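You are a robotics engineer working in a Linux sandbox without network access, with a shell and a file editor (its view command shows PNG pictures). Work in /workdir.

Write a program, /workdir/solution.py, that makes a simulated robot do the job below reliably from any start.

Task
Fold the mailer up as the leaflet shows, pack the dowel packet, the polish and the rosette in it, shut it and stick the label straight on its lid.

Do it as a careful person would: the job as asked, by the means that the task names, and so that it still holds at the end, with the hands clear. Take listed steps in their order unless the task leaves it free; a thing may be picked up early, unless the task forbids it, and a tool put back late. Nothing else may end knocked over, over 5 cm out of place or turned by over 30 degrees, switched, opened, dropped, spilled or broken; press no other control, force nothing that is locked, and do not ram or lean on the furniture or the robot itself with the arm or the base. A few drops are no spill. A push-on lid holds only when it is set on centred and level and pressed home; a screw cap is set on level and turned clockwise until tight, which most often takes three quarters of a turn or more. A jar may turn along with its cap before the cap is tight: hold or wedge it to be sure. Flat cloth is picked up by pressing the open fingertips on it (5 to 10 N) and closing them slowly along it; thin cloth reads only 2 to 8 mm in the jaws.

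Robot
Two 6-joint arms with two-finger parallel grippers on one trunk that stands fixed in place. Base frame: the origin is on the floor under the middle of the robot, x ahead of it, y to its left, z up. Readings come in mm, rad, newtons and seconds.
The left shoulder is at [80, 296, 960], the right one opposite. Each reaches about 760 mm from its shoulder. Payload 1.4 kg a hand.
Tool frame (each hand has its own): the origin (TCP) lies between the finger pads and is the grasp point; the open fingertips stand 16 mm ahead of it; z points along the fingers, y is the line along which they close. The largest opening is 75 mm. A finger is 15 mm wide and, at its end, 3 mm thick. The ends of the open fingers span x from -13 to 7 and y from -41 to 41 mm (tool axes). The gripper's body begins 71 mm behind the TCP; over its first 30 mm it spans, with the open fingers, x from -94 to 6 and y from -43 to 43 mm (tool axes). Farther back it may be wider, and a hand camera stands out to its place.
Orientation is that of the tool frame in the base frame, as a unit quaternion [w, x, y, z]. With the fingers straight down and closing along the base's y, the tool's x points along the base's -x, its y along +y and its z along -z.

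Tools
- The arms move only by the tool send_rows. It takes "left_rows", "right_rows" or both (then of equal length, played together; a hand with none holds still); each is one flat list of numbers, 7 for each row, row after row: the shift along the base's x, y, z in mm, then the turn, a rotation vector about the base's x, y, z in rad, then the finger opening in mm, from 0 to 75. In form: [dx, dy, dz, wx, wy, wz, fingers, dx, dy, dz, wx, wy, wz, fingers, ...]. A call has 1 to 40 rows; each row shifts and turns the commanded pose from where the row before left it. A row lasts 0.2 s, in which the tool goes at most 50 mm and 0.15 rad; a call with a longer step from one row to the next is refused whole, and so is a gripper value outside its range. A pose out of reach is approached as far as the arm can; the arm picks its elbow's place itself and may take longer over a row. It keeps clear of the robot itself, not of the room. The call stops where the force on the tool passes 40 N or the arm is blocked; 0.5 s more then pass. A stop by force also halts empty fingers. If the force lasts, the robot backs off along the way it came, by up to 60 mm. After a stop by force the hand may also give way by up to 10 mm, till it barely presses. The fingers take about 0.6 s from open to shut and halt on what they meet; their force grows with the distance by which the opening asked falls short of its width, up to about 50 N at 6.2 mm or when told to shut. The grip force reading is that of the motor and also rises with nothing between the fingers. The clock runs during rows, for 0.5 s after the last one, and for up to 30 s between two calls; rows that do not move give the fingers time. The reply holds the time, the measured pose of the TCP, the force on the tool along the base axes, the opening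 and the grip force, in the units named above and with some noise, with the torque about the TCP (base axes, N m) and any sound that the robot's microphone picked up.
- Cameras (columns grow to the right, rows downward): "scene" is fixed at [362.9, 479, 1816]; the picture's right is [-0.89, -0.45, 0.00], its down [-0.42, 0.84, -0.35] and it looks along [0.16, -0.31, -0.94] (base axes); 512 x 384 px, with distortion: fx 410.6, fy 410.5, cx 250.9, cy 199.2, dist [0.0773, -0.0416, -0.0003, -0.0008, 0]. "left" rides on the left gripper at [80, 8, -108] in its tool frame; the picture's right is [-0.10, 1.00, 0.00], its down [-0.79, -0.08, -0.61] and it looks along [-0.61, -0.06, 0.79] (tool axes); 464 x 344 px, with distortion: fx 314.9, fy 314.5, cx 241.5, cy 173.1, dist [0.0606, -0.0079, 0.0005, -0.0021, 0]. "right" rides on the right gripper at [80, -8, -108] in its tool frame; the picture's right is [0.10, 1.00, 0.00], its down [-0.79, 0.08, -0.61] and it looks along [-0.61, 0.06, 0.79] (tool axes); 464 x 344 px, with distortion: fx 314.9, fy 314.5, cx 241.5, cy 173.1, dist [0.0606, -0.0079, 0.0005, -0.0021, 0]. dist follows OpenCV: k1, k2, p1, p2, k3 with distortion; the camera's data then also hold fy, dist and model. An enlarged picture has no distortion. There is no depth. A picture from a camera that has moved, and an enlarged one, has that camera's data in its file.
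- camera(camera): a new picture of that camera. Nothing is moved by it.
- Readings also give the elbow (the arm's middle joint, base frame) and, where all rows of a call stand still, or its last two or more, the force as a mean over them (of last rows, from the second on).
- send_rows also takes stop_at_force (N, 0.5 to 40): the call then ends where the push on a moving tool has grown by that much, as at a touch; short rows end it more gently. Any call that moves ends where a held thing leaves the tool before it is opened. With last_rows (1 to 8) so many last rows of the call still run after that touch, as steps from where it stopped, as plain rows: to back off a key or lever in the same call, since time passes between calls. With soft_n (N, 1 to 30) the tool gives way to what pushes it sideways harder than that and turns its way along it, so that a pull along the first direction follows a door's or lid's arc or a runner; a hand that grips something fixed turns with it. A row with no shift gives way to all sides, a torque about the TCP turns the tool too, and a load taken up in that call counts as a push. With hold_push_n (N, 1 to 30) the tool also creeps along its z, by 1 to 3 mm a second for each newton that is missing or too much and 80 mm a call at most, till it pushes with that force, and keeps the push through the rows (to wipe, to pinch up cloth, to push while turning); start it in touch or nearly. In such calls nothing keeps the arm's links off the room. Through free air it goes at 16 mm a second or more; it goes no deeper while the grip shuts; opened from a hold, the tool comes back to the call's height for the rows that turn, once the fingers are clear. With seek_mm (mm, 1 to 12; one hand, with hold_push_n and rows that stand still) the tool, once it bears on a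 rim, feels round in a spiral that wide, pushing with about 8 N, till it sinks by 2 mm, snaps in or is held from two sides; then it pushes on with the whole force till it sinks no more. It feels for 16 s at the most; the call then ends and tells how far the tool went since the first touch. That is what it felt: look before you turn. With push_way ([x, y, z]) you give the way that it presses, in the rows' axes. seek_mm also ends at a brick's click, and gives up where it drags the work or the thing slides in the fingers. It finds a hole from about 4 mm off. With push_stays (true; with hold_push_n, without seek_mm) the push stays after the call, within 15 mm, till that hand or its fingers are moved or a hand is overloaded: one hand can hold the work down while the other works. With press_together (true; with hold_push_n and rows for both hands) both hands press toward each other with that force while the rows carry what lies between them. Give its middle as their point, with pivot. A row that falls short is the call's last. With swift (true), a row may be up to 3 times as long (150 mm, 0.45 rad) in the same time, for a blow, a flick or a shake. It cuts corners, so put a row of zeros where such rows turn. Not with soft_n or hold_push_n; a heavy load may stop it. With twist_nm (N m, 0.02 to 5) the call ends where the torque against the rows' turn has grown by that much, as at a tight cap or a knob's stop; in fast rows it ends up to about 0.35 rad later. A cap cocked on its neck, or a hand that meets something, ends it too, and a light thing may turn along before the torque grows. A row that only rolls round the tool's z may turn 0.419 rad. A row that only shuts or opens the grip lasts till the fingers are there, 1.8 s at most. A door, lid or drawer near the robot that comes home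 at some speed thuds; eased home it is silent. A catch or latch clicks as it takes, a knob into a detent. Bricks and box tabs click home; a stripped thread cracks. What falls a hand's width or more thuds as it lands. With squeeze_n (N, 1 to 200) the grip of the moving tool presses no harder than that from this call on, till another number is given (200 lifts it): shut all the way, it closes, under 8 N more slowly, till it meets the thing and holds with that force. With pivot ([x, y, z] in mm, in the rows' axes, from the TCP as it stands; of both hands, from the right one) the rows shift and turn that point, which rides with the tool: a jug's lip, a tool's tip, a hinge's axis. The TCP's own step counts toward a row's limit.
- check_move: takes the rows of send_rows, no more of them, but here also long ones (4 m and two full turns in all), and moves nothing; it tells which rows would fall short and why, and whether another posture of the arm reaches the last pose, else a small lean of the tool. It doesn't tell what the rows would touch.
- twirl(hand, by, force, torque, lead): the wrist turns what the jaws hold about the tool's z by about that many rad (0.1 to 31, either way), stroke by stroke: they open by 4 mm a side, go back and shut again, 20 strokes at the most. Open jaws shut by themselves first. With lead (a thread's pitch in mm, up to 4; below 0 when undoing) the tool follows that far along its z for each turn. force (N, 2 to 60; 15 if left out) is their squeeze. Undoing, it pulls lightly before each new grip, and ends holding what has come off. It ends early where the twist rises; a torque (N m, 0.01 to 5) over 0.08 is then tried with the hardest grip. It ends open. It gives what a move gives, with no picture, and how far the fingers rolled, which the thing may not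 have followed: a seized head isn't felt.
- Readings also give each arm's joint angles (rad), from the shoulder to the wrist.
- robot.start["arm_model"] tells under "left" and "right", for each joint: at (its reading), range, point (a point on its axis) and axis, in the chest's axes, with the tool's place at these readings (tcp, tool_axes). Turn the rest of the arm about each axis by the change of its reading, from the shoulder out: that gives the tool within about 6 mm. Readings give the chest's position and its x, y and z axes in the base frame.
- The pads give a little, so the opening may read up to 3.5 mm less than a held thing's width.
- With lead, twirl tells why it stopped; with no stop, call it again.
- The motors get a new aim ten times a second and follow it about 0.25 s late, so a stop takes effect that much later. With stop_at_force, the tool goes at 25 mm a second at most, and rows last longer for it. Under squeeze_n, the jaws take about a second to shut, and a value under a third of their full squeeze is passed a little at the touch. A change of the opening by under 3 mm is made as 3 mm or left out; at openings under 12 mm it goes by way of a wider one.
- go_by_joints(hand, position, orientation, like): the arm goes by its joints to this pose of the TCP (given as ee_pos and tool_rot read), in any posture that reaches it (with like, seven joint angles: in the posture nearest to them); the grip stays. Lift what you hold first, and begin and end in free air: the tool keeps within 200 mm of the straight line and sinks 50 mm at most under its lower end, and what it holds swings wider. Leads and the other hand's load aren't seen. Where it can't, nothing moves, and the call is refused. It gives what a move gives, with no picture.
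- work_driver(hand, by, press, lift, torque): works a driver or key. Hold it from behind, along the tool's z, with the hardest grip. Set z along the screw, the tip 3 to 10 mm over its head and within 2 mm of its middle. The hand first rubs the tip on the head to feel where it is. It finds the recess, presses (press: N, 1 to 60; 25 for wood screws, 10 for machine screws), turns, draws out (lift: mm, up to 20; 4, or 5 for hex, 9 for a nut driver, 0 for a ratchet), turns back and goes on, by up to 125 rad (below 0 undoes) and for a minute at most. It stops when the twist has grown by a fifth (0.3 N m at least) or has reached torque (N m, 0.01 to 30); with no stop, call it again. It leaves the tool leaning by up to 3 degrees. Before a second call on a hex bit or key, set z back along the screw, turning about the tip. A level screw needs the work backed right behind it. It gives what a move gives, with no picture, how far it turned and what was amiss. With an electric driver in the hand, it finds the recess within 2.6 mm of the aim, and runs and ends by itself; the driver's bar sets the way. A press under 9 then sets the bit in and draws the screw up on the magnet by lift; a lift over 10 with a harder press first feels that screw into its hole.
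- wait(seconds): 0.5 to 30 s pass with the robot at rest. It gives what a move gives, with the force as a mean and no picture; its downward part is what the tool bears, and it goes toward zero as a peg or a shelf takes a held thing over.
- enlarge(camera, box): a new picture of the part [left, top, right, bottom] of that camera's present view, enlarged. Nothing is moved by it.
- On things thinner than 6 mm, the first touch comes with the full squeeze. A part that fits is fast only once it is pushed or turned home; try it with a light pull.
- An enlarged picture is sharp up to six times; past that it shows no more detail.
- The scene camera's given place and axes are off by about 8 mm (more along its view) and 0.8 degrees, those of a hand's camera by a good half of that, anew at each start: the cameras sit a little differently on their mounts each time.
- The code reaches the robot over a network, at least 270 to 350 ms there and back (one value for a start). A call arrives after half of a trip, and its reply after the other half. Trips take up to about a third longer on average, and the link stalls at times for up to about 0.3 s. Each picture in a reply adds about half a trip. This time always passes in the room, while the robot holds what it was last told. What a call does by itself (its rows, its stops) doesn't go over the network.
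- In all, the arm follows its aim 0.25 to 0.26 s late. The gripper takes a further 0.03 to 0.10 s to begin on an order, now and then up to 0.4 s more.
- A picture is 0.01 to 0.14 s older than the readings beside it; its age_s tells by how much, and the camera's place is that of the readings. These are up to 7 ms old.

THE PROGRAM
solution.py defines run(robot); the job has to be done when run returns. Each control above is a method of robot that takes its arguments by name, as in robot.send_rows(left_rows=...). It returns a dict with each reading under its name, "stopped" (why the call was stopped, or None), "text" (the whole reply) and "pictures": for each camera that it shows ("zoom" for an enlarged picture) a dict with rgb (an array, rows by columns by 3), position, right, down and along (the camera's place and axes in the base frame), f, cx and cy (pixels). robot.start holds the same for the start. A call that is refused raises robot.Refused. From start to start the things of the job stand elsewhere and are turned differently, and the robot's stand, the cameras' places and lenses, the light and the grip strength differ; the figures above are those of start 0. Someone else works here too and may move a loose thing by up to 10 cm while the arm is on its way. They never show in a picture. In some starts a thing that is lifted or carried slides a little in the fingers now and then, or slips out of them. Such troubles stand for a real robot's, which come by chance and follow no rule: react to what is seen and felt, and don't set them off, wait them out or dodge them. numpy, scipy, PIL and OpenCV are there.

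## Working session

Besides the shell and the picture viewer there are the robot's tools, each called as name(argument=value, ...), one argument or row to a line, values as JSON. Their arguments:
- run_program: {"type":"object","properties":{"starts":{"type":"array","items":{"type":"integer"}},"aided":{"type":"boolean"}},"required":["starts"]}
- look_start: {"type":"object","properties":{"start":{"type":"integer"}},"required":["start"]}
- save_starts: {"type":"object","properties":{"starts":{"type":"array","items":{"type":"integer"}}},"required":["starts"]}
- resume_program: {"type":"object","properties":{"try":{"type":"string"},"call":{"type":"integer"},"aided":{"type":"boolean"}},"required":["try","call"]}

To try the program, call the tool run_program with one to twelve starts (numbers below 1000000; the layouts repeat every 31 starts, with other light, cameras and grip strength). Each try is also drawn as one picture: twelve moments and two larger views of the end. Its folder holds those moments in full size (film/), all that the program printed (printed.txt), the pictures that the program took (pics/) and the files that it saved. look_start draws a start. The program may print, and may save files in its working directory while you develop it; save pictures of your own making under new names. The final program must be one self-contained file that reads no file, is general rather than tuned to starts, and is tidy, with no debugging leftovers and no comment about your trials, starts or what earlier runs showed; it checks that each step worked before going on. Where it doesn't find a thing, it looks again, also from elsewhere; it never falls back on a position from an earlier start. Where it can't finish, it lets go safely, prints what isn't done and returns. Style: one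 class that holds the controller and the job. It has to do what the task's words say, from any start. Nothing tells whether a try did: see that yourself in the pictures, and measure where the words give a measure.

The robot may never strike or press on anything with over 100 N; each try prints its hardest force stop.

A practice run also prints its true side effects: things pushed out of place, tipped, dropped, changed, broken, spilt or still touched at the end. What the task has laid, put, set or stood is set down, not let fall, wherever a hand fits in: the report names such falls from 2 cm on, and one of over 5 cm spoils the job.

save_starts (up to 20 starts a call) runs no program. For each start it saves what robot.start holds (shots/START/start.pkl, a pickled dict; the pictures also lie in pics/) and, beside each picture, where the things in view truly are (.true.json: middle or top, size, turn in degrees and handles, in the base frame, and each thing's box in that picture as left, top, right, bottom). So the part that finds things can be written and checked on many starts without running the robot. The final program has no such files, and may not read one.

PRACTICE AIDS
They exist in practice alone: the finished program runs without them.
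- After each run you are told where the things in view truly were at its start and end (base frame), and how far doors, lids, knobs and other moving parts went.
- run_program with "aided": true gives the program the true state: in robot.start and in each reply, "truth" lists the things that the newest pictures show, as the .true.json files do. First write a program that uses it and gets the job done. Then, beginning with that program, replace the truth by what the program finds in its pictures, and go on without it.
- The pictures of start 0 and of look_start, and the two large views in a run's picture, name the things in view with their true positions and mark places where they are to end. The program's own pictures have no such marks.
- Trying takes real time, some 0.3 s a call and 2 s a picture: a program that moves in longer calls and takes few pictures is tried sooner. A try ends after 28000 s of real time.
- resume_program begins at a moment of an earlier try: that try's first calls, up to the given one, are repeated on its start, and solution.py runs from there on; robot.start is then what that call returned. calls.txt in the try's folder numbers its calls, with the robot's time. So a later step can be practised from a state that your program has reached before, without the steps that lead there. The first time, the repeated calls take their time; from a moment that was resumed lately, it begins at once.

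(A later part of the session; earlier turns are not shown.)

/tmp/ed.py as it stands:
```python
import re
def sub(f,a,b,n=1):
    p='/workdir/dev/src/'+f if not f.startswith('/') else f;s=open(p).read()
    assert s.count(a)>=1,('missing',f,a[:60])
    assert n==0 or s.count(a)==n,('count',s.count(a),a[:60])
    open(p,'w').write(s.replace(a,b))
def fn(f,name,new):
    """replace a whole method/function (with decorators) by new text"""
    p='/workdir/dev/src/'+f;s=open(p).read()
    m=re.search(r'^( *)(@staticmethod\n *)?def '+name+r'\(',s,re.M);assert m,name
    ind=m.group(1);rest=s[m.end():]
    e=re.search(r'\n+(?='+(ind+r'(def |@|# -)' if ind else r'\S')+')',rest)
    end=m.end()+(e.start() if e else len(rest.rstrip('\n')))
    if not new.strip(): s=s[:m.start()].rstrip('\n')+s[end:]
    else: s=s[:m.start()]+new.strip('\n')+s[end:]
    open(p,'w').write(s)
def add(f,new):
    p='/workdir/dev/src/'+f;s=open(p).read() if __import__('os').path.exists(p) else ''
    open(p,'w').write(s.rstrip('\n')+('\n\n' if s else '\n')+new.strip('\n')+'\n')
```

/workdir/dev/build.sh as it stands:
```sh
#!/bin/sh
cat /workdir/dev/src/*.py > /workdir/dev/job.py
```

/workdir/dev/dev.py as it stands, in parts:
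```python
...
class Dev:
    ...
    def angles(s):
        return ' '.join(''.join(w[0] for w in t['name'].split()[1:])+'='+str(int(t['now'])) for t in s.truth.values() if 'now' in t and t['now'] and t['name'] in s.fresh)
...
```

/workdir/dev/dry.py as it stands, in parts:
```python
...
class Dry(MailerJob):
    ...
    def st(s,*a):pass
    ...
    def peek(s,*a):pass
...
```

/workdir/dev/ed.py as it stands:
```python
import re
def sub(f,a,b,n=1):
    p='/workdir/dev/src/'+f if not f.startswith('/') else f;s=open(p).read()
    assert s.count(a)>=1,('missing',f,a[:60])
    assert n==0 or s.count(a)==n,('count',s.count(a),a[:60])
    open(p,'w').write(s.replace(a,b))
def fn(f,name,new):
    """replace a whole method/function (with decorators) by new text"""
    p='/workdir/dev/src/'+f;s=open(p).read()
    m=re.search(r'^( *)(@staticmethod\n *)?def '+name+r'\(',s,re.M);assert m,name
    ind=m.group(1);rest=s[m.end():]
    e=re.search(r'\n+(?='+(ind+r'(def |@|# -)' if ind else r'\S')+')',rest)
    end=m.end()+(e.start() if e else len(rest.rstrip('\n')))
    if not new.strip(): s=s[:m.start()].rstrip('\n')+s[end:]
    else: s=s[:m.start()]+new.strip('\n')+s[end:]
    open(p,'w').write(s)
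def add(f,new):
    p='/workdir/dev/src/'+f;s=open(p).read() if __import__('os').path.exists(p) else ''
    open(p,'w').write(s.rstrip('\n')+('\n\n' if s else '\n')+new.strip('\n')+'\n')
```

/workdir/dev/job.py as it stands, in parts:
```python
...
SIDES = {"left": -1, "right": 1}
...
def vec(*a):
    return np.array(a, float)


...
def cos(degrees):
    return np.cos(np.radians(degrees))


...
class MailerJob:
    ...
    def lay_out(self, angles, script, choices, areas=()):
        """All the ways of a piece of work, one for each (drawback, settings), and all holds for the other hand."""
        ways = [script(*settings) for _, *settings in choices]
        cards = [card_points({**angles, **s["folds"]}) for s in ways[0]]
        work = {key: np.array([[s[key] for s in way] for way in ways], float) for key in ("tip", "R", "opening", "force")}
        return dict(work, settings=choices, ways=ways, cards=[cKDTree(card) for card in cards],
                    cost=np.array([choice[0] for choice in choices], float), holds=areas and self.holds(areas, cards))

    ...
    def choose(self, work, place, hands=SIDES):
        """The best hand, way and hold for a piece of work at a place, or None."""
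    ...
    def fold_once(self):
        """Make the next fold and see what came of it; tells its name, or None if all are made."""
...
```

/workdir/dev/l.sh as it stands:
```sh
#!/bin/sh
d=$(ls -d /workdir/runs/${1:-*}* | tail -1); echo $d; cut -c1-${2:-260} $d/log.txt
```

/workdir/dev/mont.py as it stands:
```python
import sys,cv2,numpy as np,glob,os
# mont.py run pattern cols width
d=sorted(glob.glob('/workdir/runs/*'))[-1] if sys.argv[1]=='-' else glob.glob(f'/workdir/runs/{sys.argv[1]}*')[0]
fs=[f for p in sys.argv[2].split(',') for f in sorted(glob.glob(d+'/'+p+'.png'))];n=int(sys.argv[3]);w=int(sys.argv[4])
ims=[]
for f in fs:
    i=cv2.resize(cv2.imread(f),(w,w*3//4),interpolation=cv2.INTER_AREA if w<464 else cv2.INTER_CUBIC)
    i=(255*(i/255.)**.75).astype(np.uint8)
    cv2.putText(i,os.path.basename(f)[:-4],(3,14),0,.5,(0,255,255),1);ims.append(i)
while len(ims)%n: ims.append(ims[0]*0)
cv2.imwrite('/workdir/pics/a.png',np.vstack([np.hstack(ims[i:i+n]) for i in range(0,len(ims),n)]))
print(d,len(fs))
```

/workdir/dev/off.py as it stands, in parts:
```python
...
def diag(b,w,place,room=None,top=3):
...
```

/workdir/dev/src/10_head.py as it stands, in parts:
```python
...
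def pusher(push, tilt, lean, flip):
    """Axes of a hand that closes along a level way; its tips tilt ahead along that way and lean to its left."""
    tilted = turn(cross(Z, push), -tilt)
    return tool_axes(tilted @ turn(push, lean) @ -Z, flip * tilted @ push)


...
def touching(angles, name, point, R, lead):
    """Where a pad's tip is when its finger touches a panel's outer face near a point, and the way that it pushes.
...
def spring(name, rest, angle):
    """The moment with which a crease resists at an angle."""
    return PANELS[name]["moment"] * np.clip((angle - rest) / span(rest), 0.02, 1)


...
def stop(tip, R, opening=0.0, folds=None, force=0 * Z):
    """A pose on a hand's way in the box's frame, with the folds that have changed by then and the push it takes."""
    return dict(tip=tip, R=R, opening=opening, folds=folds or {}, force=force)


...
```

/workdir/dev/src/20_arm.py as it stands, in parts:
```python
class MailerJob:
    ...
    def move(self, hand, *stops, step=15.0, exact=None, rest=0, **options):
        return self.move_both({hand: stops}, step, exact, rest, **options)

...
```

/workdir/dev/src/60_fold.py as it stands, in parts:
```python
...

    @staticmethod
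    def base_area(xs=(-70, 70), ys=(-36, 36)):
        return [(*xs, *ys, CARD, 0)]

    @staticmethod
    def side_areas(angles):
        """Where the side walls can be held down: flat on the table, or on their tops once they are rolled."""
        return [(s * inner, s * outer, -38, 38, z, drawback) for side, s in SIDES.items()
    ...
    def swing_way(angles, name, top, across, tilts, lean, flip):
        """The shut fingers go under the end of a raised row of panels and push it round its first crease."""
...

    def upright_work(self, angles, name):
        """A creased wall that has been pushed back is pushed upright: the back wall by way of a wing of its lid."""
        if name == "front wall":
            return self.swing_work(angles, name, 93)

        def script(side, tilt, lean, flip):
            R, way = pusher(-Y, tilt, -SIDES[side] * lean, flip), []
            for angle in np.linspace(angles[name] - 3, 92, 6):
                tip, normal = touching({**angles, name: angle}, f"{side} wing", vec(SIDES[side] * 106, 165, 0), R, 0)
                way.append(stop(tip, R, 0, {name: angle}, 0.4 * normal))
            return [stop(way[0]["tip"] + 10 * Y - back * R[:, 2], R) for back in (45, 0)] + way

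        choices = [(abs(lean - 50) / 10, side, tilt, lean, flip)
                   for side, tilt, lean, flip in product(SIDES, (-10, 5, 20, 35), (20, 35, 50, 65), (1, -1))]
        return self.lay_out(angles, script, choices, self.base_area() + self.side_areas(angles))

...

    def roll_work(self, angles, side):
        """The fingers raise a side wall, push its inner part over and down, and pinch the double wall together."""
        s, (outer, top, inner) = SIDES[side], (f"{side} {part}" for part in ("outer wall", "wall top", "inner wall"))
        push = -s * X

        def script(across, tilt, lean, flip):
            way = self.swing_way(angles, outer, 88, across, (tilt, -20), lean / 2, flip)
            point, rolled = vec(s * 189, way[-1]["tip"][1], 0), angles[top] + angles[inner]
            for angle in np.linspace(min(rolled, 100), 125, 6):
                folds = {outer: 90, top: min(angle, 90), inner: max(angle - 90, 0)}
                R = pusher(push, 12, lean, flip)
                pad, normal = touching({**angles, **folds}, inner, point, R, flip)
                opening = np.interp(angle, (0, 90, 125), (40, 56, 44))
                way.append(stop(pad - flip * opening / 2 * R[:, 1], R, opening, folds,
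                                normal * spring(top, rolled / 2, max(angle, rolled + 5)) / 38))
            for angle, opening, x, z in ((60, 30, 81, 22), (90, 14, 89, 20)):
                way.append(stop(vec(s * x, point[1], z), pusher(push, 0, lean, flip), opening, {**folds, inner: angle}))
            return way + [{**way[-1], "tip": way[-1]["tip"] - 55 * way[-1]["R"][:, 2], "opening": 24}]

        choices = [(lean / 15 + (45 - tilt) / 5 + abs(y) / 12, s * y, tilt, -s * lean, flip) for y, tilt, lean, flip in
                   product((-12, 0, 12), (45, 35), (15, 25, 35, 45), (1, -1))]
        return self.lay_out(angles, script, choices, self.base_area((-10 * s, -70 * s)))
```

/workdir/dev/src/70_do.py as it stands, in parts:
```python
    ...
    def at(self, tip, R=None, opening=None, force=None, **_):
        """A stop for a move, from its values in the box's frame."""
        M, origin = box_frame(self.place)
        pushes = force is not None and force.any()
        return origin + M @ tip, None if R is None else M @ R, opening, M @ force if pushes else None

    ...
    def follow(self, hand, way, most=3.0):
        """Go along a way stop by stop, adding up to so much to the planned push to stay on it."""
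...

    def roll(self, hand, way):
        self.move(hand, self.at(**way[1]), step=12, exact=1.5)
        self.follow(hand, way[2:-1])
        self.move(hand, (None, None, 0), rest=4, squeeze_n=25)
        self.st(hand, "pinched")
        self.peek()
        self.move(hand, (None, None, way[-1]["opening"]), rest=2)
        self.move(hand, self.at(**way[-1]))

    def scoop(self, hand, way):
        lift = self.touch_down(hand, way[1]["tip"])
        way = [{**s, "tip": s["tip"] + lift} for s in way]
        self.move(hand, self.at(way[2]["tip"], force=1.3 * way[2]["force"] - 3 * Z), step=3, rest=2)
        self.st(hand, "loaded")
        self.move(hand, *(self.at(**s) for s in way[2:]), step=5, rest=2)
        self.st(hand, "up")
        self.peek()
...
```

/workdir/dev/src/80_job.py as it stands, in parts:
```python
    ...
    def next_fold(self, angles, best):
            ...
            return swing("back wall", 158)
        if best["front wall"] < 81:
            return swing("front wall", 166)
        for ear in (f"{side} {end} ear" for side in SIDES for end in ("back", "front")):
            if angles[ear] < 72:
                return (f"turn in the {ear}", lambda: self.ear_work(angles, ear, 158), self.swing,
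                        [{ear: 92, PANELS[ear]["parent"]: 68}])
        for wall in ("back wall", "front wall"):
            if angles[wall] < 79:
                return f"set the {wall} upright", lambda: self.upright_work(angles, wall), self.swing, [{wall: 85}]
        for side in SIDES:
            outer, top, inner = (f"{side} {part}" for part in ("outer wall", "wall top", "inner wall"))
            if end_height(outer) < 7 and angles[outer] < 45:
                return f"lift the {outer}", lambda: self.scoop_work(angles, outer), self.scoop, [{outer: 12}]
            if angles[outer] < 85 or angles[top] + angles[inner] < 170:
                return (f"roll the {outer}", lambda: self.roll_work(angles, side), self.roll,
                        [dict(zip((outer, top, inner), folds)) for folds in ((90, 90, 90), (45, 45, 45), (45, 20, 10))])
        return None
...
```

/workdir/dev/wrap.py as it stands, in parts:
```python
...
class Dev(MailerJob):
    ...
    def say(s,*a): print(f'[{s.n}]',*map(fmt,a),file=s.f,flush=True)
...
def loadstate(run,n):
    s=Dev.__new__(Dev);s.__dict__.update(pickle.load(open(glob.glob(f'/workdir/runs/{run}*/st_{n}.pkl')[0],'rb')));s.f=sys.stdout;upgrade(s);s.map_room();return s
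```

```bash
cd /workdir; sh dev/l.sh;  python3 dev/mont.py - 'p*' 5 380
```

```text
/workdir/runs/058_start20
[635] fold set the front wall upright 9.3
[635] plan right (1.5, 30, (45, 20), 15, -1) 9.3 [-105.3, -3.6, 6.8] [0.5, -0.0, -0.8] [-0.0, -1.0, 0.0] 62.0 15.0
[637] refine left [-0.2, 1.6, -0.7] 97.2 130
[639] hold l tipM [-109.4, -5.1, 2.5] err [-4.1, -1.4, -4.3] rerr 1.1 F [-0.7, -0.8, 17.5] g 61.4
[642] refine right [0.2, -0.3, -1.6] 58.0 94
[647] [67] plan [0.  0.1 0. ] extra [0. 0. 0.] r tipM [-34.2, -70.9, 39.3] err [-4.2, 0.2, 3.6] rerr 0.8 F [0.9, -0.9, 0.5] g 0.0
[648]  rfe=94 fw=68 lfe=92 bw=88 lwt=0 liw=0 lbe=88 lw=0 l=11 | in ([392.0, 60.0, 743.0], -99.0)
[649] [74] plan [0.  0.4 0.1] extra [ 0.2  0.1 -0.4] r tipM [-27.5, -65.5, 35.8] err [2.5, 1.0, -2.1] rerr 0.5 F [0.1, -0.5, -1.0] g 0.0
[650]  rfe=94 fw=73 lfe=92 bw=88 lwt=0 liw=0 lbe=88 lw=0 l=11 | in ([392.0, 60.0, 743.0], -99.0)
[651] [83] plan [0.  1.  0.1] extra [ 0.2 -0.2 -0. ] r tipM [-27.0, -60.0, 36.5] err [3.0, 0.5, -3.4] rerr 0.5 F [0.4, -1.7, -1.8] g 0.0
[652]  rfe=94 fw=81 lfe=92 bw=88 lwt=0 liw=0 lbe=88 lw=0 l=11 | in ([392.0, 60.0, 743.0], -99.0)
[653] [93] plan [ 0.   1.6 -0.1] extra [ 0.1 -0.5  0.6] r tipM [-26.6, -52.9, 37.7] err [3.4, 0.5, -3.1] rerr 0.5 F [0.4, -1.4, -1.1] g 0.0
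[654]  rfe=94 fw=92 lfe=92 bw=88 lwt=0 liw=0 lbe=88 lw=0 l=11 | in ([392.0, 60.0, 743.0], -99.0)
[655] [93] plan [ 0.   1.6 -0.1] extra [ 0.  -0.8  1.1] r tipM [-25.2, -49.4, 38.5] err [4.8, 4.0, -2.4] rerr 0.7 F [0.1, -1.5, -1.2] g 0.0
[656]  rfe=94 fw=92 lfe=92 bw=88 lwt=0 liw=0 lbe=88 lw=0 l=11 | in ([392.0, 60.0, 743.0], -99.0)
[657] peek rfe=94 fw=92 lfe=92 bw=88 lwt=0 liw=0 lbe=88 lw=0 l=11 | in ([392.0, 60.0, 743.0], -99.0)
[661] MARK done t 1781.7
[663] match 1 88.7 379.0 []
[663] seen [387.5, 58.5, -99.6] fw=83 bw=87 l=15 lfe=95 rfe=97 lbe=91 rbe=95 | true  (([392.0, 60.0, 743.0], -99.0), ([388.0, 61.0, 742.0], -99.0)) 0.9
[663] MARK set the front wall upright t 1787.1
[663] fold lift the left outer wall 6.1
[663] plan left (3.0, -27, 24, -1) 6.1 [23.1, -11.1, 6.4] [-0.5, 0.2, -0.9] [0.1, -0.9, -0.3] 0.0 18.4
[666] refine right [4.0, 0.9, 1.7] 78.3 141
[668] hold r tipM [28.2, -18.7, -1.5] err [5.1, -7.6, -7.9] rerr 2.1 F [-1.0, -0.2, 19.0] g 0.0
[670] refine left [0.2, -1.1, -0.9] 100.8 149
[673] touch l tipM [-173.8, -33.8, 4.6] err [-1.6, -6.8, -1.4] rerr 1.4 F [1.5, 0.2, 8.7] g 69.4
[674] loaded l tipM [-166.9, -34.6, 4.0] err [0.3, -7.6, -0.6] rerr 1.5 F [-5.2, -3.8, 7.4] g 70.1
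[675] up l tipM [-136.1, -35.0, 68.1] err [5.6, -8.0, -6.4] rerr 2.1 F [-2.6, 0.3, -2.4] g 69.8
[676] peek rfe=94 fw=83 lfe=92 rbe=93 bw=88 low=16 lwt=32 liw=14 lw=0 | in ([392.0, 60.0, 743.0], -99.0)
[679] MARK done t 1846.2
[682] match 1 89.2 380.8 ['left outer wall']
[684] match 2 76.9 259.4 []
[684] seen [387.5, 58.2, -99.5] fw=83 bw=88 l=14 lfe=94 rfe=97 lbe=91 rbe=96 low=5 | true fw=83 lfe=92 low=0 lwt=11 liw=0 lbe=88 lw=0 l=11 (([392.0, 60.0, 743.0], -99.0), ([388.0, 60.0, 741.0], -99.0)) 4.5
[684] MARK lift the left outer wall t 1864.4
[684] fold roll the left outer wall -1.7
[684] plan left (3.0, 0, 45, 45, -1) -1.7 [38.6, 2.9, 7.2] [-0.5, 0.3, -0.8] [-0.1, -1.0, -0.3] 0.0 15.0
[688] refine right [0.8, -0.1, -0.1] 79.3 142
[690] hold r tipM [44.5, -4.9, -1.6] err [5.9, -7.8, -8.8] rerr 2.2 F [-1.2, 0.9, 14.5] g 0.0
[692] refine left [-1.7, -0.9, -0.9] 81.9 111
[694] [0, 0, 5] plan [0. 0. 0.] extra [0. 0. 0.] l tipM [-199.4, -3.0, 2.5] err [-8.8, -3.0, -2.0] rerr 1.9 F [-5.0, -1.7, 1.7] g 0.0
[695]  rfe=94 fw=83 rwt=0 rbe=93 bw=88 low=0 lwt=13 liw=0 l=11 | in ([392.0, 60.0, 743.0], -99.0)
[696] [3, 3, 13] plan [0.1 0.  0.4] extra [ 2.1  1.3 -0.8] l tipM [-189.9, 2.4, 11.7] err [0.2, 2.4, -1.7] rerr 0.5 F [-2.8, 0.9, -1.0] g 0.0
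[697]  rfe=94 fw=83 rwt=0 rbe=93 bw=88 low=4 lwt=19 liw=3 l=11 | in ([392.0, 60.0, 743.0], -99.0)
[698] [6, 6, 23] plan [0.5 0.  0.6] extra [ 1.6  0.6 -0.1] l tipM [-177.8, 0.7, 39.3] err [4.7, 0.7, 0.1] rerr 1.0 F [-1.9, 1.6, -1.8] g 0.0
[699]  rfe=94 fw=83 rwt=0 lfe=92 rbe=93 bw=88 low=15 lwt=23 liw=6 | in ([392.0, 60.0, 743.0], -99.0)
[700] [6, 6, 35] plan [0.6 0.  0.5] extra [ 0.5 -0.   0.6] l tipM [-168.7, -0.1, 58.0] err [2.2, -0.1, -0.3] rerr 0.6 F [-1.2, 2.3, -1.1] g 0.0
[701]  rfe=94 fw=83 rwt=0 rbe=93 bw=88 low=25 lwt=24 liw=6 lw=0 | in ([392.0, 60.0, 743.0], -99.0)
[702] [6, 6, 47] plan [0.7 0.  0.4] extra [-0.1 -0.3  0.9] l tipM [-155.4, 0.4, 75.2] err [0.0, 0.4, 0.6] rerr 0.6 F [-2.0, 1.3, -1.1] g 0.0
[703]  rfe=94 fw=83 lfe=92 rbe=93 bw=88 low=38 lwt=24 liw=6 lw=0 | in ([392.0, 60.0, 743.0], -99.0)
[704] [6, 6, 60] plan [0.7 0.  0.2] extra [-0.1 -0.3  0.8] l tipM [-135.8, 1.5, 87.4] err [1.5, 1.5, 0.6] rerr 0.6 F [-1.3, 1.1, -1.1] g 0.0
[705]  rfe=94 fw=83 lfe=92 rbe=93 bw=88 low=52 lwt=23 liw=6 lw=0 | in ([392.0, 60.0, 743.0], -99.0)
[706] [6, 6, 74] plan [0.8 0.  0.1] extra [-0.4 -0.6  1. ] l tipM [-129.4, 1.3, 90.3] err [-13.4, 1.3, -4.5] rerr 2.7 F [-3.4, 1.3, -2.5] g 0.0
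[707]  rfe=94 fw=83 lfe=92 rbe=93 bw=88 low=56 lwt=23 liw=5 lw=0 | in ([392.0, 60.0, 743.0], -99.0)
[708] [6, 6, 88] plan [ 0.8  0.  -0.1] extra [ 1.5 -0.6  1.4] l tipM [-127.5, 0.9, 94.7] err [-34.8, 0.9, -2.8] rerr 6.8 F [-10.5, -0.2, -0.4] g 0.0
[709]  rfe=94 fw=83 row=1 lfe=92 rbe=93 bw=82 low=55 lwt=24 liw=8 lw=13 | in ([392.0, 59.0, 745.0], -99.0)
[710] [90, 0, 0] plan [ 0.7  0.  -0. ] extra [ 3.  -0.1  0. ] l tipM [-103.4, -4.8, 91.6] err [14.5, -4.9, -1.6] rerr 3.5 F [-0.6, 1.5, 0.1] g 39.7
[711]  rfe=94 fw=83 row=0 lfe=92 rbe=93 bw=73 low=87 lwt=20 liw=4 lw=9 | in ([391.0, 59.0, 743.0], -99.0)
[712] [90, 25, 0] plan [ 1.7  0.  -0.8] extra [1.  0.1 0.4] l tipM [-95.0, -3.9, 89.3] err [7.2, -3.9, -1.9] rerr 2.0 F [-2.4, -1.7, 2.4] g 42.8
[713]  rfe=94 fw=83 row=0 lfe=92 rbe=93 bw=73 low=90 lwt=25 liw=7 lw=9 | in ([391.0, 59.0, 743.0], -99.0)
[714] [90, 50, 0] plan [ 1.2  0.  -1.5] extra [-0.1  0.3  0.6] l tipM [-89.6, 1.5, 82.1] err [-1.0, 1.5, 0.2] rerr 0.4 F [-2.3, -0.1, 2.3] g 49.6
[715]  rfe=94 fw=82 row=0 lfe=103 rbe=93 low=91 lwt=36 liw=11 lbe=95 lw=9 | in ([391.0, 59.0, 743.0], -99.0)
[716] [90, 75, 0] plan [ 0.5  0.  -1.9] extra [-0.  -0.2  1. ] l tipM [-81.0, 2.2, 67.3] err [-1.4, 2.2, 1.0] rerr 0.6 F [-1.0, 0.3, 3.3] g 53.6
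[717]  rfe=94 fw=82 row=0 lfe=104 rbe=93 bw=74 low=91 lwt=59 liw=13 lbe=100 | in ([391.0, 59.0, 743.0], -99.0)
[718] [90, 90, 10] plan [-0.3  0.  -1.9] extra [ 0.1 -0.5  1.2] l tipM [-72.6, 3.5, 53.6] err [3.0, 3.5, 4.9] rerr 1.4 F [0.3, 0.2, 2.9] g 53.6
[719]  rfe=94 fw=82 row=0 lfe=98 rbe=93 bw=74 low=91 lwt=65 liw=28 lbe=101 | in ([391.0, 59.0, 743.0], -99.0)
[720] [90, 90, 35] plan [-1.1  0.  -1.6] extra [-0.  -0.2  0.2] l tipM [-77.0, 4.2, 37.9] err [-1.4, 4.2, 4.6] rerr 1.3 F [-0.2, -0.6, 3.5] g 43.7
[721]  rfe=94 fw=82 row=0 lfe=101 rbe=93 bw=74 low=91 lwt=62 liw=60 lbe=100 | in ([391.0, 59.0, 743.0], -99.0)
[722] [90, 90, 60] plan [0. 0. 0.] extra [ 0.5  0.3 -1. ] l tipM [-80.1, 7.4, 29.8] err [0.9, 7.4, 7.8] rerr 1.9 F [-2.3, -3.2, 5.2] g 28.2
[723]  rfe=94 fw=82 row=0 lfe=92 rbe=93 bw=74 low=90 lwt=51 liw=97 lbe=93 | in ([391.0, 59.0, 743.0], -99.0)
[724] [90, 90, 90] plan [0. 0. 0.] extra [ 0.7  0.6 -2.7] l tipM [-86.1, 7.8, 29.0] err [2.9, 7.8, 9.0] rerr 2.7 F [-1.5, -5.6, 12.9] g 15.8
[725]  rfe=94 fw=82 row=0 lfe=89 rbe=93 bw=75 low=89 lwt=52 liw=113 lbe=89 | in ([391.0, 59.0, 743.0], -99.0)
[726] [90, 90, 90] plan [0. 0. 0.] extra [ 0.4  0.8 -2.9] l tipM [-84.6, 7.0, 29.1] err [4.4, 7.0, 9.1] rerr 2.7 F [-2.6, -4.7, 10.0] g 15.8
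[727]  rfe=94 fw=82 row=0 lfe=89 rbe=93 bw=76 low=89 lwt=51 liw=114 lbe=89 | in ([391.0, 59.0, 743.0], -99.0)
[728] pinched l tipM [-88.2, 7.8, 28.4] err [0.8, 7.8, 8.4] rerr 2.1 F [-1.6, -2.9, 5.4] g 9.9
[729] peek rfe=94 fw=82 row=0 lfe=89 rbe=93 bw=77 low=90 lwt=52 liw=122 lbe=90 | in ([391.0, 59.0, 743.0], -99.0)
[733] MARK done t 1961.8
[736] match 1 91.7 399.1 ['left inner wall', 'left wall top']
[738] match 2 76.8 558.8 ['left inner wall', 'left wall top']
[740] match 3 73.1 703.9 ['left inner wall', 'left wall top']
[740] seen [385.9, 57.5, -98.6] fw=82 bw=78 l=13 lfe=100 rfe=97 lbe=97 rbe=95 lw=12 low=54 lwt=25 liw=81 | true lfe=89 low=52 lwt=34 liw=69 lbe=88 lw=9 l=10 t=1 (([391.0, 59.0, 743.0], -98.0), ([387.0, 60.0, 741.0], -98.0)) 8.7
[740] MARK roll the left outer wall t 1985.8
/workdir/runs/058_start20 37
```

View /workdir/pics/a.png

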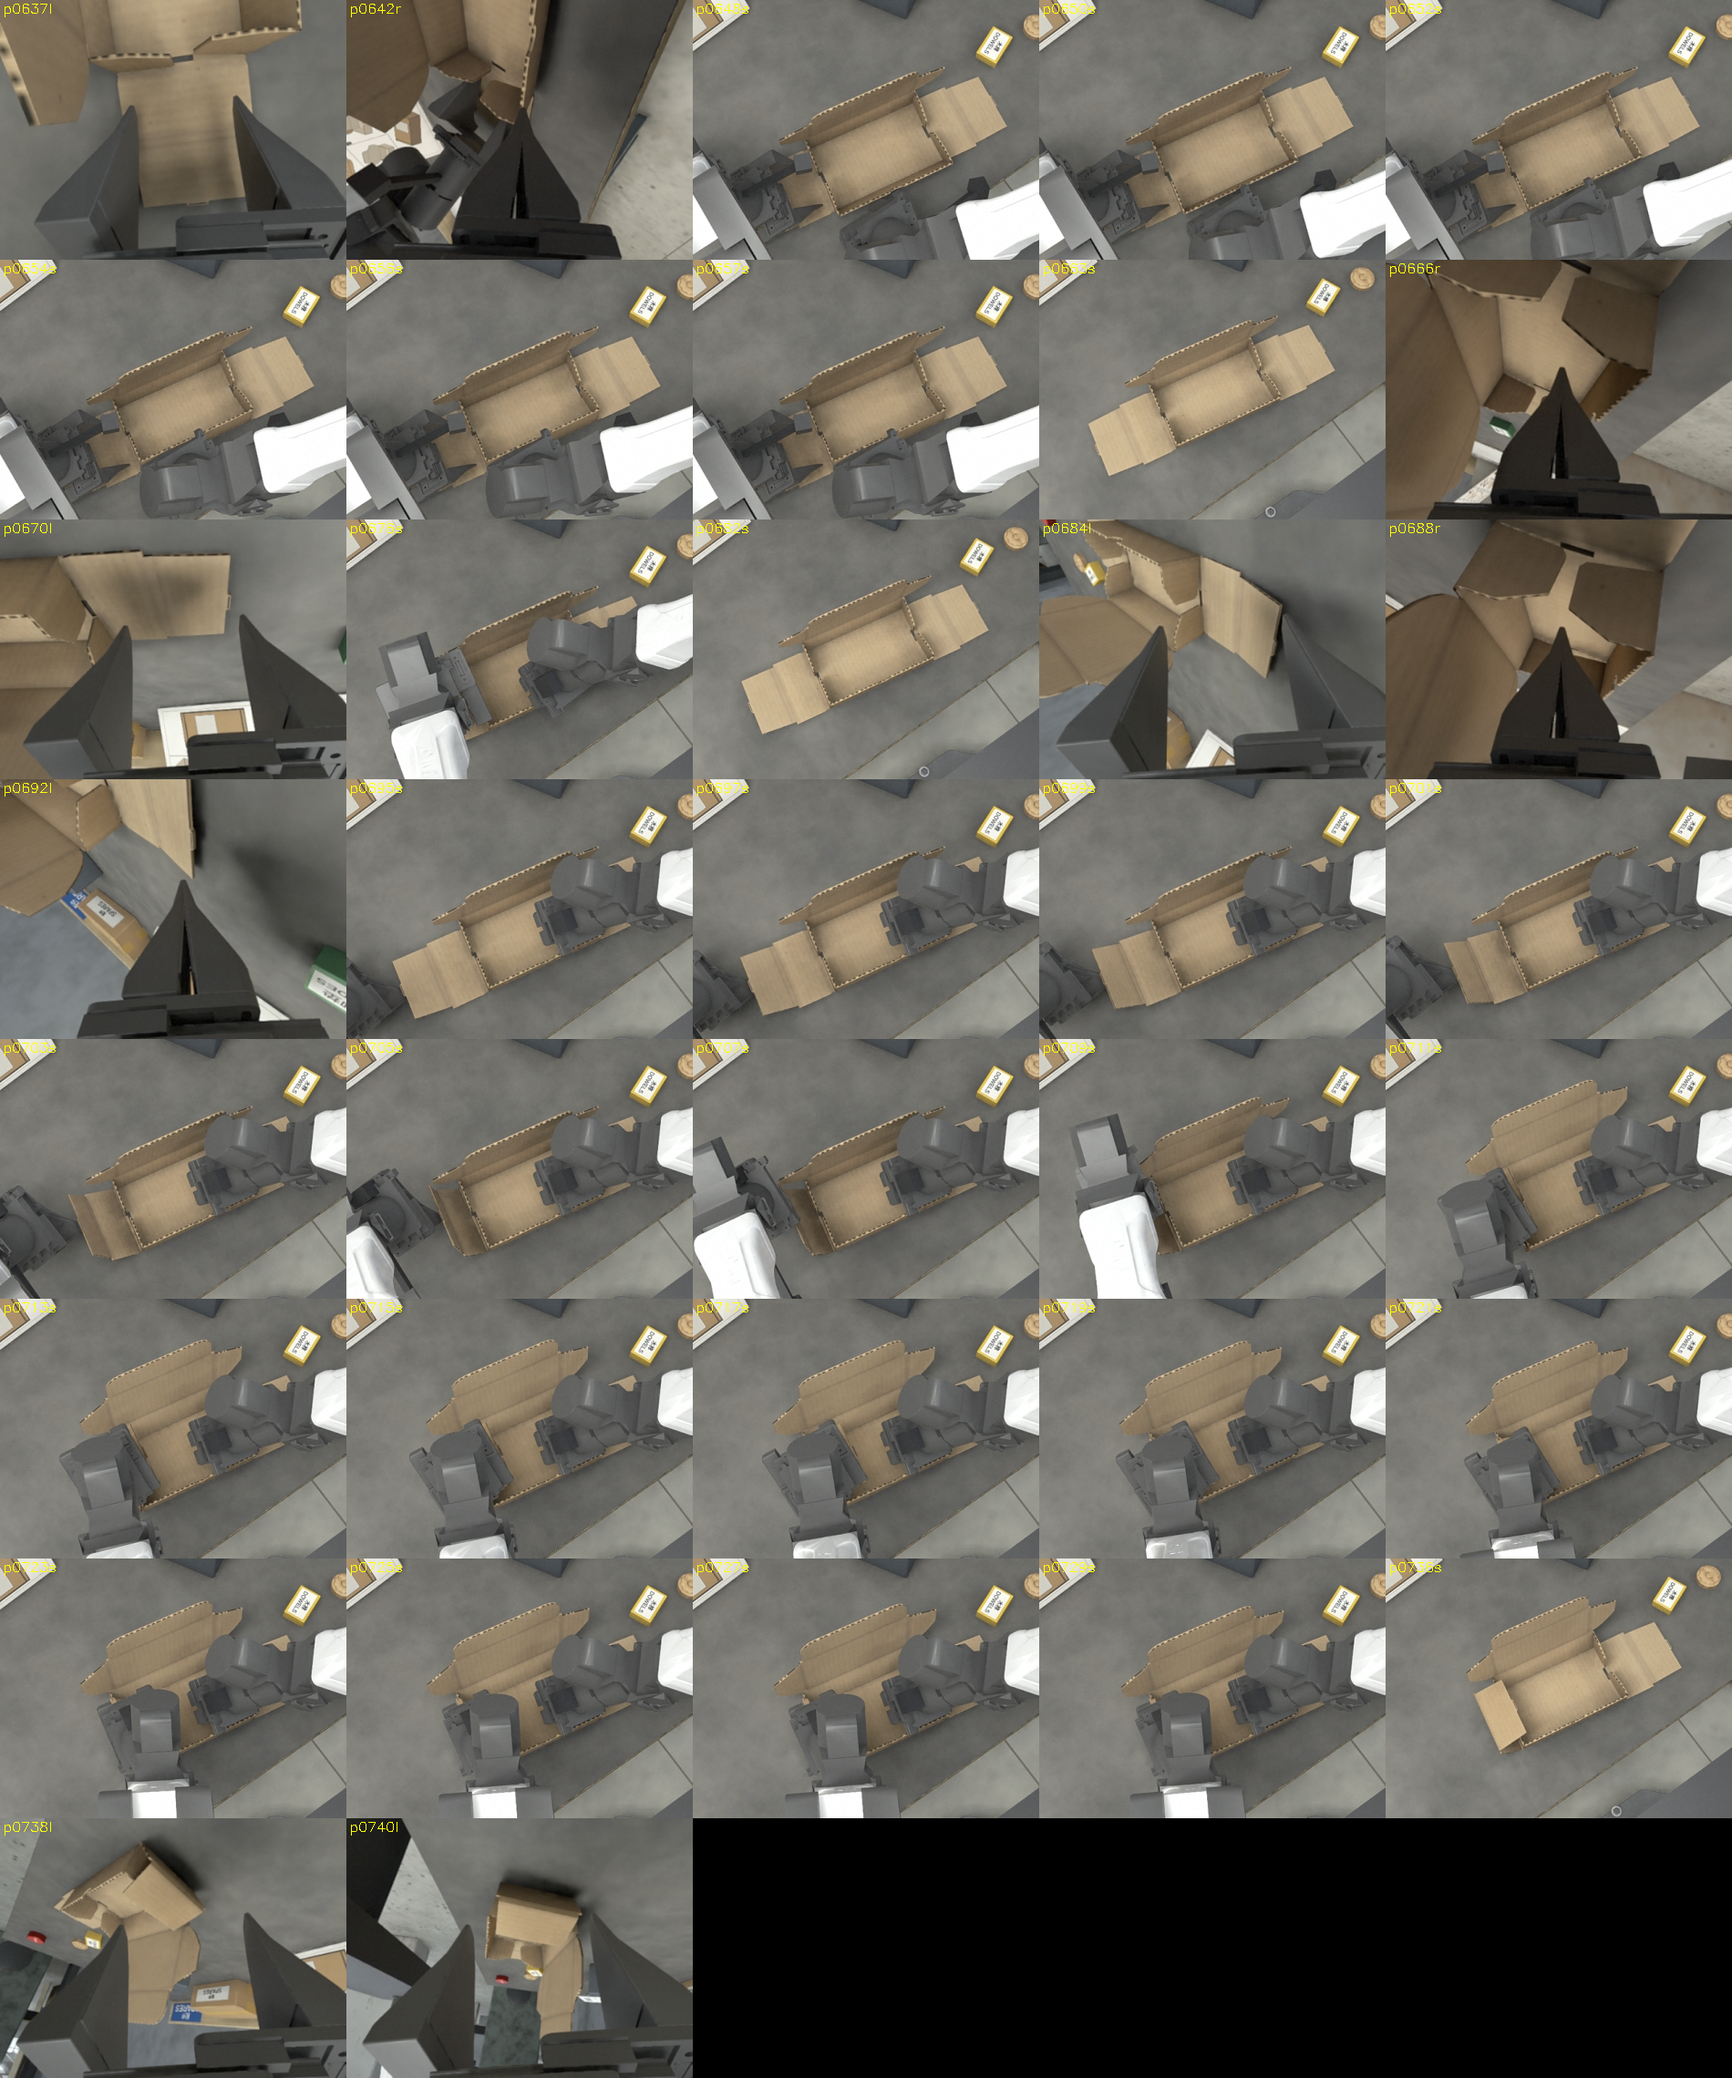

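```bash
cd /workdir/dev; cat > /tmp/e1.py <<'E'
from ed import *
fn('60_fold.py','roll_work','''
    def roll_work(self, angles, side):
        """The fingers raise a side wall; one pushes its inner part over and down, the other backs the outer part."""
        s, names = SIDES[side], [f"{side} {part}" for part in ("outer wall", "wall top", "inner wall")]
        push, (outer, top, inner) = -s * X, (angles[name] for name in names)
        hooked = top + inner > 55
        over_top = vec(90, 92, max(inner + 5, 12), 20 + 10 * hooked, 12)
        steps = np.r_[np.linspace((outer, top, inner, 34, 14) if hooked else (90, top, inner, 30, 14), over_top, 5),
                      np.linspace(over_top, (90, 90, 90, 34, 2), 5 - 2 * hooked)[1:]]

        def script(across, tilt, lean, flip):
            way = [] if hooked else self.swing_way(angles, names[0], 88, s * across, (tilt, -20), lean / 2, flip)
            for *folds, reach, margin in steps:
                R = pusher(push, np.interp(folds[2], (30, 90), (12, 0)), lean, flip)
                folds = dict(zip(names, folds))
                pad, normal = touching({**angles, **folds}, names[2], vec(s * (153 + reach), across, 0), R, flip)
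                opening = max(94.7 + 53 * cos(folds[names[0]]) - s * pad[0], 0) + margin
                moment = spring(names[1], top, max(folds[names[1]], top + 5))
                way.append(stop(pad - flip * opening / 2 * R[:, 1], R, opening, folds, normal * moment / (reach + 5)))
            if hooked:
                first = way[0]
                way[:0] = [stop(first["tip"] + 8 * Z - back * first["R"][:, 2], first["R"], first["opening"])
                           for back in (45, 0)]
            return way + [stop(way[-1]["tip"] - 55 * R[:, 2], R, 24, folds)]

        choices = [(lean / 15 + (45 - tilt) / 5 + abs(y) / 12, y, tilt, -s * lean, flip) for y, tilt, lean, flip in
                   product((-24, -12, 0, 12), (45, 35)[:2 - hooked], (15, 25, 35, 45), (1, -1))]
        return self.lay_out(angles, script, choices, self.base_area((-10 * s, -70 * s)))
''')
fn('70_do.py','roll','''
    def roll(self, hand, way):
        """The jaws pinch the double wall and drag its inner part down till its tab clicks."""
        self.move(hand, self.at(**way[1]), step=12, exact=1.5)
        self.follow(hand, way[2:-1])
        self.move(hand, (None, None, 0), rest=4, squeeze_n=25)
        self.st(hand, "pinched")
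        self.peek()
        tip = self.tip(hand)
        for force in (7, 14, 21):
            self.move(hand, self.at(tip, force=-force * Z), rest=2)
            self.st(hand, "pressed")
            self.peek()
        self.move(hand, self.at(tip), (None, None, way[-1]["opening"]), rest=2)
        self.move(hand, self.at(**way[-1]))
''')
sub('60_fold.py','''            for angle in np.linspace(angles[name] - 3, 92, 6):''','''            for angle in np.linspace(angles[name] - 3, self.upright(angles) + 1, 6):''')
sub('60_fold.py','''    def upright_work(self''','''    @staticmethod
    def upright(angles):
        """How far the back wall may rise without bringing the wings into the way of a side wall that is still straight."""
        straight = any(angles[f"{side} wall top"] + angles[f"{side} inner wall"] < 55 for side in SIDES)
        return max(89 - 0.53 * angles["lid"], 80) if straight else 90

    def upright_work(self''')
sub('80_job.py','''            if angles[wall] < 79:
''','''            if angles[wall] < (self.upright(angles) - 4 if wall == "back wall" else 79):
''')
sub('80_job.py','''self.swing, [{wall: 85}]''','''self.swing, [{wall: 86}]''')
E
PYTHONPATH=. python3 /tmp/e1.py; sh build.sh; cat > /tmp/d1.py <<'E'
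import sys; sys.path.insert(0,'/workdir/dev')
from dry import *
b=Dry(loadstate('058',740),quiet=False)
b.angles.update({'back wall':83})
w=b.roll_work(b.angles,'left');p=b.choose(w,b.place);print(p['settings'],p['score'])
for s in p['way']: print(s['tip'].round(),round(s['opening']),[round(a) for a in s['folds'].values()],s['force'].round(1))
b.angles.update({'right wall top':11});w=b.roll_work(b.angles,'right');diag(b,w,b.place)
for s in w['ways'][5]: print(s['tip'].round(),round(s['opening']),[round(a) for a in s['folds'].values()],s['force'].round(1))
E
python3 /tmp/d1.py
```

```text
(3.666666666666667, -24, 45, 25, -1) 2.653929477196466
[-119.  -43.  115.] 45 [] [0. 0. 0.]
[-117.  -24.   74.] 45 [] [0. 0. 0.]
[-117.  -24.   66.] 45 [54, 25, 81] [ 0.1  0.  -0.3]
[-107.  -24.   55.] 50 [63, 42, 83] [-0.2  0.  -1.1]
[-100.  -24.   42.] 47 [72, 59, 84] [-1.1  0.  -1.6]
[-97. -24.  31.] 38 [81, 75, 85] [-1.8  0.  -1. ]
[-95. -24.  24.] 23 [90, 92, 86] [-2.1  0.  -0.1]
[-93. -24.  22.] 17 [90, 91, 88] [-2.  0. -0.]
[-91. -24.  21.] 12 [90, 90, 90] [-1.9  0.  -0. ]
[-91. -47.  70.] 24 [90, 90, 90] [0. 0. 0.]
left 12 (6.333333333333334, -24, 35, -35, 1) gap -13.3 stop 20 ball 39 [84.0, 0.0, -127.0, 0.0, 26.0] at [  91. -197.  122.] slack -0.3 stop 0 joint 3
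left 13 (6.333333333333334, -24, 35, -35, -1) gap 6.1 stop 20 ball 33 [-78.0, 40.0, -101.0, 0.0, 17.0] at [ 131. -177.  104.] slack -0.3 stop 0 joint 3
left 14 (7.0, -24, 35, -45, 1) gap -26.0 stop 20 ball 39 [84.0, 0.0, -127.0, 0.0, 26.0] at [  91. -212.   90.] slack -0.3 stop 0 joint 3
  holds for right 12 of 21
right 52 (3.3333333333333335, 12, 45, -35, 1) gap 7.5 stop 10 ball 33 [-78.0, 40.0, -101.0, 0.0, 17.0] at [ 68.  32. 221.] slack 0.38 stop 0 joint 2
right 36 (2.3333333333333335, 0, 45, -35, 1) gap 4.7 stop 10 ball 33 [-78.0, 40.0, -101.0, 0.0, 17.0] at [ 68.  44. 221.] slack 0.44 stop 0 joint 2
right 60 (5.333333333333334, 12, 35, -35, 1) gap 4.4 stop 10 ball 33 [-78.0, 40.0, -101.0, 0.0, 17.0] at [ 58.  32. 219.] slack 0.41 stop 1 joint 2
  holds for left 11 of 21
[226.  24.  49.] 0 [] [0. 0. 0.]
[218.  24.   4.] 0 [] [0. 0. 0.]
[192.  24.   4.] 0 [0, 11, 0] [-0.  0.  0.]
[190.  24.  15.] 0 [3, 16, 7] [-0.2  0.   0.4]
[182.  24.  39.] 0 [5, 20, 17] [-0.5  0.   0.6]
[171.  24.  56.] 0 [5, 20, 27] [-0.6  0.   0.5]
[158.  24.  71.] 0 [5, 20, 38] [-0.7  0.   0.3]
[143.  24.  82.] 0 [5, 20, 50] [-0.8  0.   0.2]
[124.  24.  91.] 0 [5, 20, 62] [-0.8  0.   0. ]
[104.  24.  96.] 0 [5, 20, 75] [-0.8  0.  -0.1]
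[82. 24. 96.] 0 [5, 20, 88] [-0.7  0.  -0.3]
[100. -24.  90.] 17 [90, 11, 0] [-0.5  0.  -0.1]
[ 93. -24.  83.] 29 [90, 31, 3] [-1.9  0.  -1.3]
[ 88. -24.  73.] 38 [90, 52, 6] [-1.3  0.  -2.1]
[ 86. -24.  61.] 42 [90, 72, 9] [-0.4  0.  -2.6]
[ 86. -24.  50.] 41 [90, 92, 12] [ 0.7  0.  -2.8]
[ 84. -24.  41.] 40 [90, 92, 32] [ 1.4  0.  -2.2]
[ 84. -24.  33.] 35 [90, 91, 51] [ 1.8  0.  -1.4]
[ 87. -24.  26.] 25 [90, 90, 70] [ 1.9  0.  -0.7]
[ 91. -24.  21.] 12 [90, 90, 90] [ 1.9  0.  -0. ]
[ 91. -56.  66.] 24 [90, 90, 90] [0. 0. 0.]
```

```bash
cd /workdir/dev; cat > /tmp/e1.py <<'E'
from ed import *
sub('60_fold.py','88, s * across, (tilt','88, -s * across, (tilt')
E
PYTHONPATH=. python3 /tmp/e1.py; sh build.sh; cd ..; cat > solution.py <<'E'
import sys; sys.path.insert(0,'/workdir/dev')
from exp import *
def run(robot):
    b=Dev(robot,('058',740))
    try:
        b.angles['back wall']=77;b.angles['lid']=11
        b.fold_once();b.watching=1;b.fold_once()
    except Exception: b.say(traceback.format_exc())
E
```

```text
(no output)
```

resume_program(
  try="058_start20",
  call=740,
  aided=true,
)

```text
start 20: the program ran to its end; ended at 2145 s after 62 calls; force stops 0; side effects: none; picture: runs/059_start20/film.png
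truly, at the start (base frame, mm): mailer middle [453.0, 93.0, 741.0], turned -108.0 degrees; dowel packet middle [427.0, -198.0, 750.0], turned 113.0 degrees; mailer inside top [456.0, 92.0, 743.0], turned -108.0 degrees; polish middle [323.0, -365.0, 749.0], turned -75.0 degrees; rosette middle [418.0, -281.0, 749.0], turned 3.0 degrees; label middle [587.0, -159.0, 815.0], turned -59.0 degrees; mailer right front ear middle [346.0, 10.0, 741.0], turned to -0.0 degrees (shut 90.0, open 0.0); mailer front wall middle [378.0, 117.0, 741.0], turned to 0.0 degrees (shut 90.0, open 0.0); mailer right outer wall middle [416.0, -21.0, 741.0], turned to -0.0 degrees (shut 90.0, open 0.0); mailer right wall top middle [407.0, -49.0, 741.0], turned to -0.0 degrees (shut 90.0, open 0.0); mailer right inner wall middle [398.0, -77.0, 741.0], turned to 0.0 degrees (shut 90.0, open 0.0); mailer left front ear middle [413.0, 224.0, 741.0], turned to -0.0 degrees (shut 90.0, open 0.0); mailer right back ear middle [492.0, -37.0, 741.0], turned to 0.0 degrees (shut 90.0, open 0.0); mailer back wall middle [527.0, 70.0, 741.0], turned to -0.0 degrees (shut 90.0, open 0.0); mailer left outer wall middle [489.0, 208.0, 741.0], turned to -0.0 degrees (shut 90.0, open 0.0); label feeder middle [624.0, -137.0, 777.0], turned -59.0 degrees
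truly, at the end (base frame, mm): mailer middle [371.0, 44.0, 742.0], turned -95.0 degrees; dowel packet middle [427.0, -198.0, 750.0], turned 113.0 degrees; mailer inside top [375.0, 44.0, 743.0], turned -95.0 degrees; polish middle [323.0, -365.0, 749.0], turned -75.0 degrees; rosette middle [418.0, -281.0, 749.0], turned 3.0 degrees; label middle [587.0, -159.0, 815.0], turned -59.0 degrees; hinge packet middle [455.0, 485.0, 749.0], turned -98.0 degrees; glide packet middle [500.0, 390.0, 750.0], turned -86.0 degrees
truly, parts that move: mailer right front ear turns from 90 (shut) to 0 (open) degrees: -0 at the start, -0 to 94.2 on the way, 76.5 at the end; mailer front wall turns from 90 (shut) to 0 (open) degrees: 0 at the start, 0 to 92.2 on the way, 83.1 at the end; mailer right outer wall turns from 90 (shut) to 0 (open) degrees: -0 at the start, -0 to 1.2 on the way, -0 at the end; mailer right wall top turns from 90 (shut) to 0 (open) degrees: -0 at the start, -0.1 to 0.3 on the way, 0.3 at the end; mailer right inner wall turns from 90 (shut) to 0 (open) degrees: 0 at the start, 0 to 0.1 on the way, 0.1 at the end; mailer left front ear turns from 90 (shut) to 0 (open) degrees: -0 at the start, -0 to 104 on the way, 89.9 at the end; mailer right back ear turns from 90 (shut) to 0 (open) degrees: 0 at the start, 0 to 93.2 on the way, 93.1 at the end; mailer back wall turns from 90 (shut) to 0 (open) degrees: -0 at the start, -0 to 88.4 on the way, 82.8 at the end
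```

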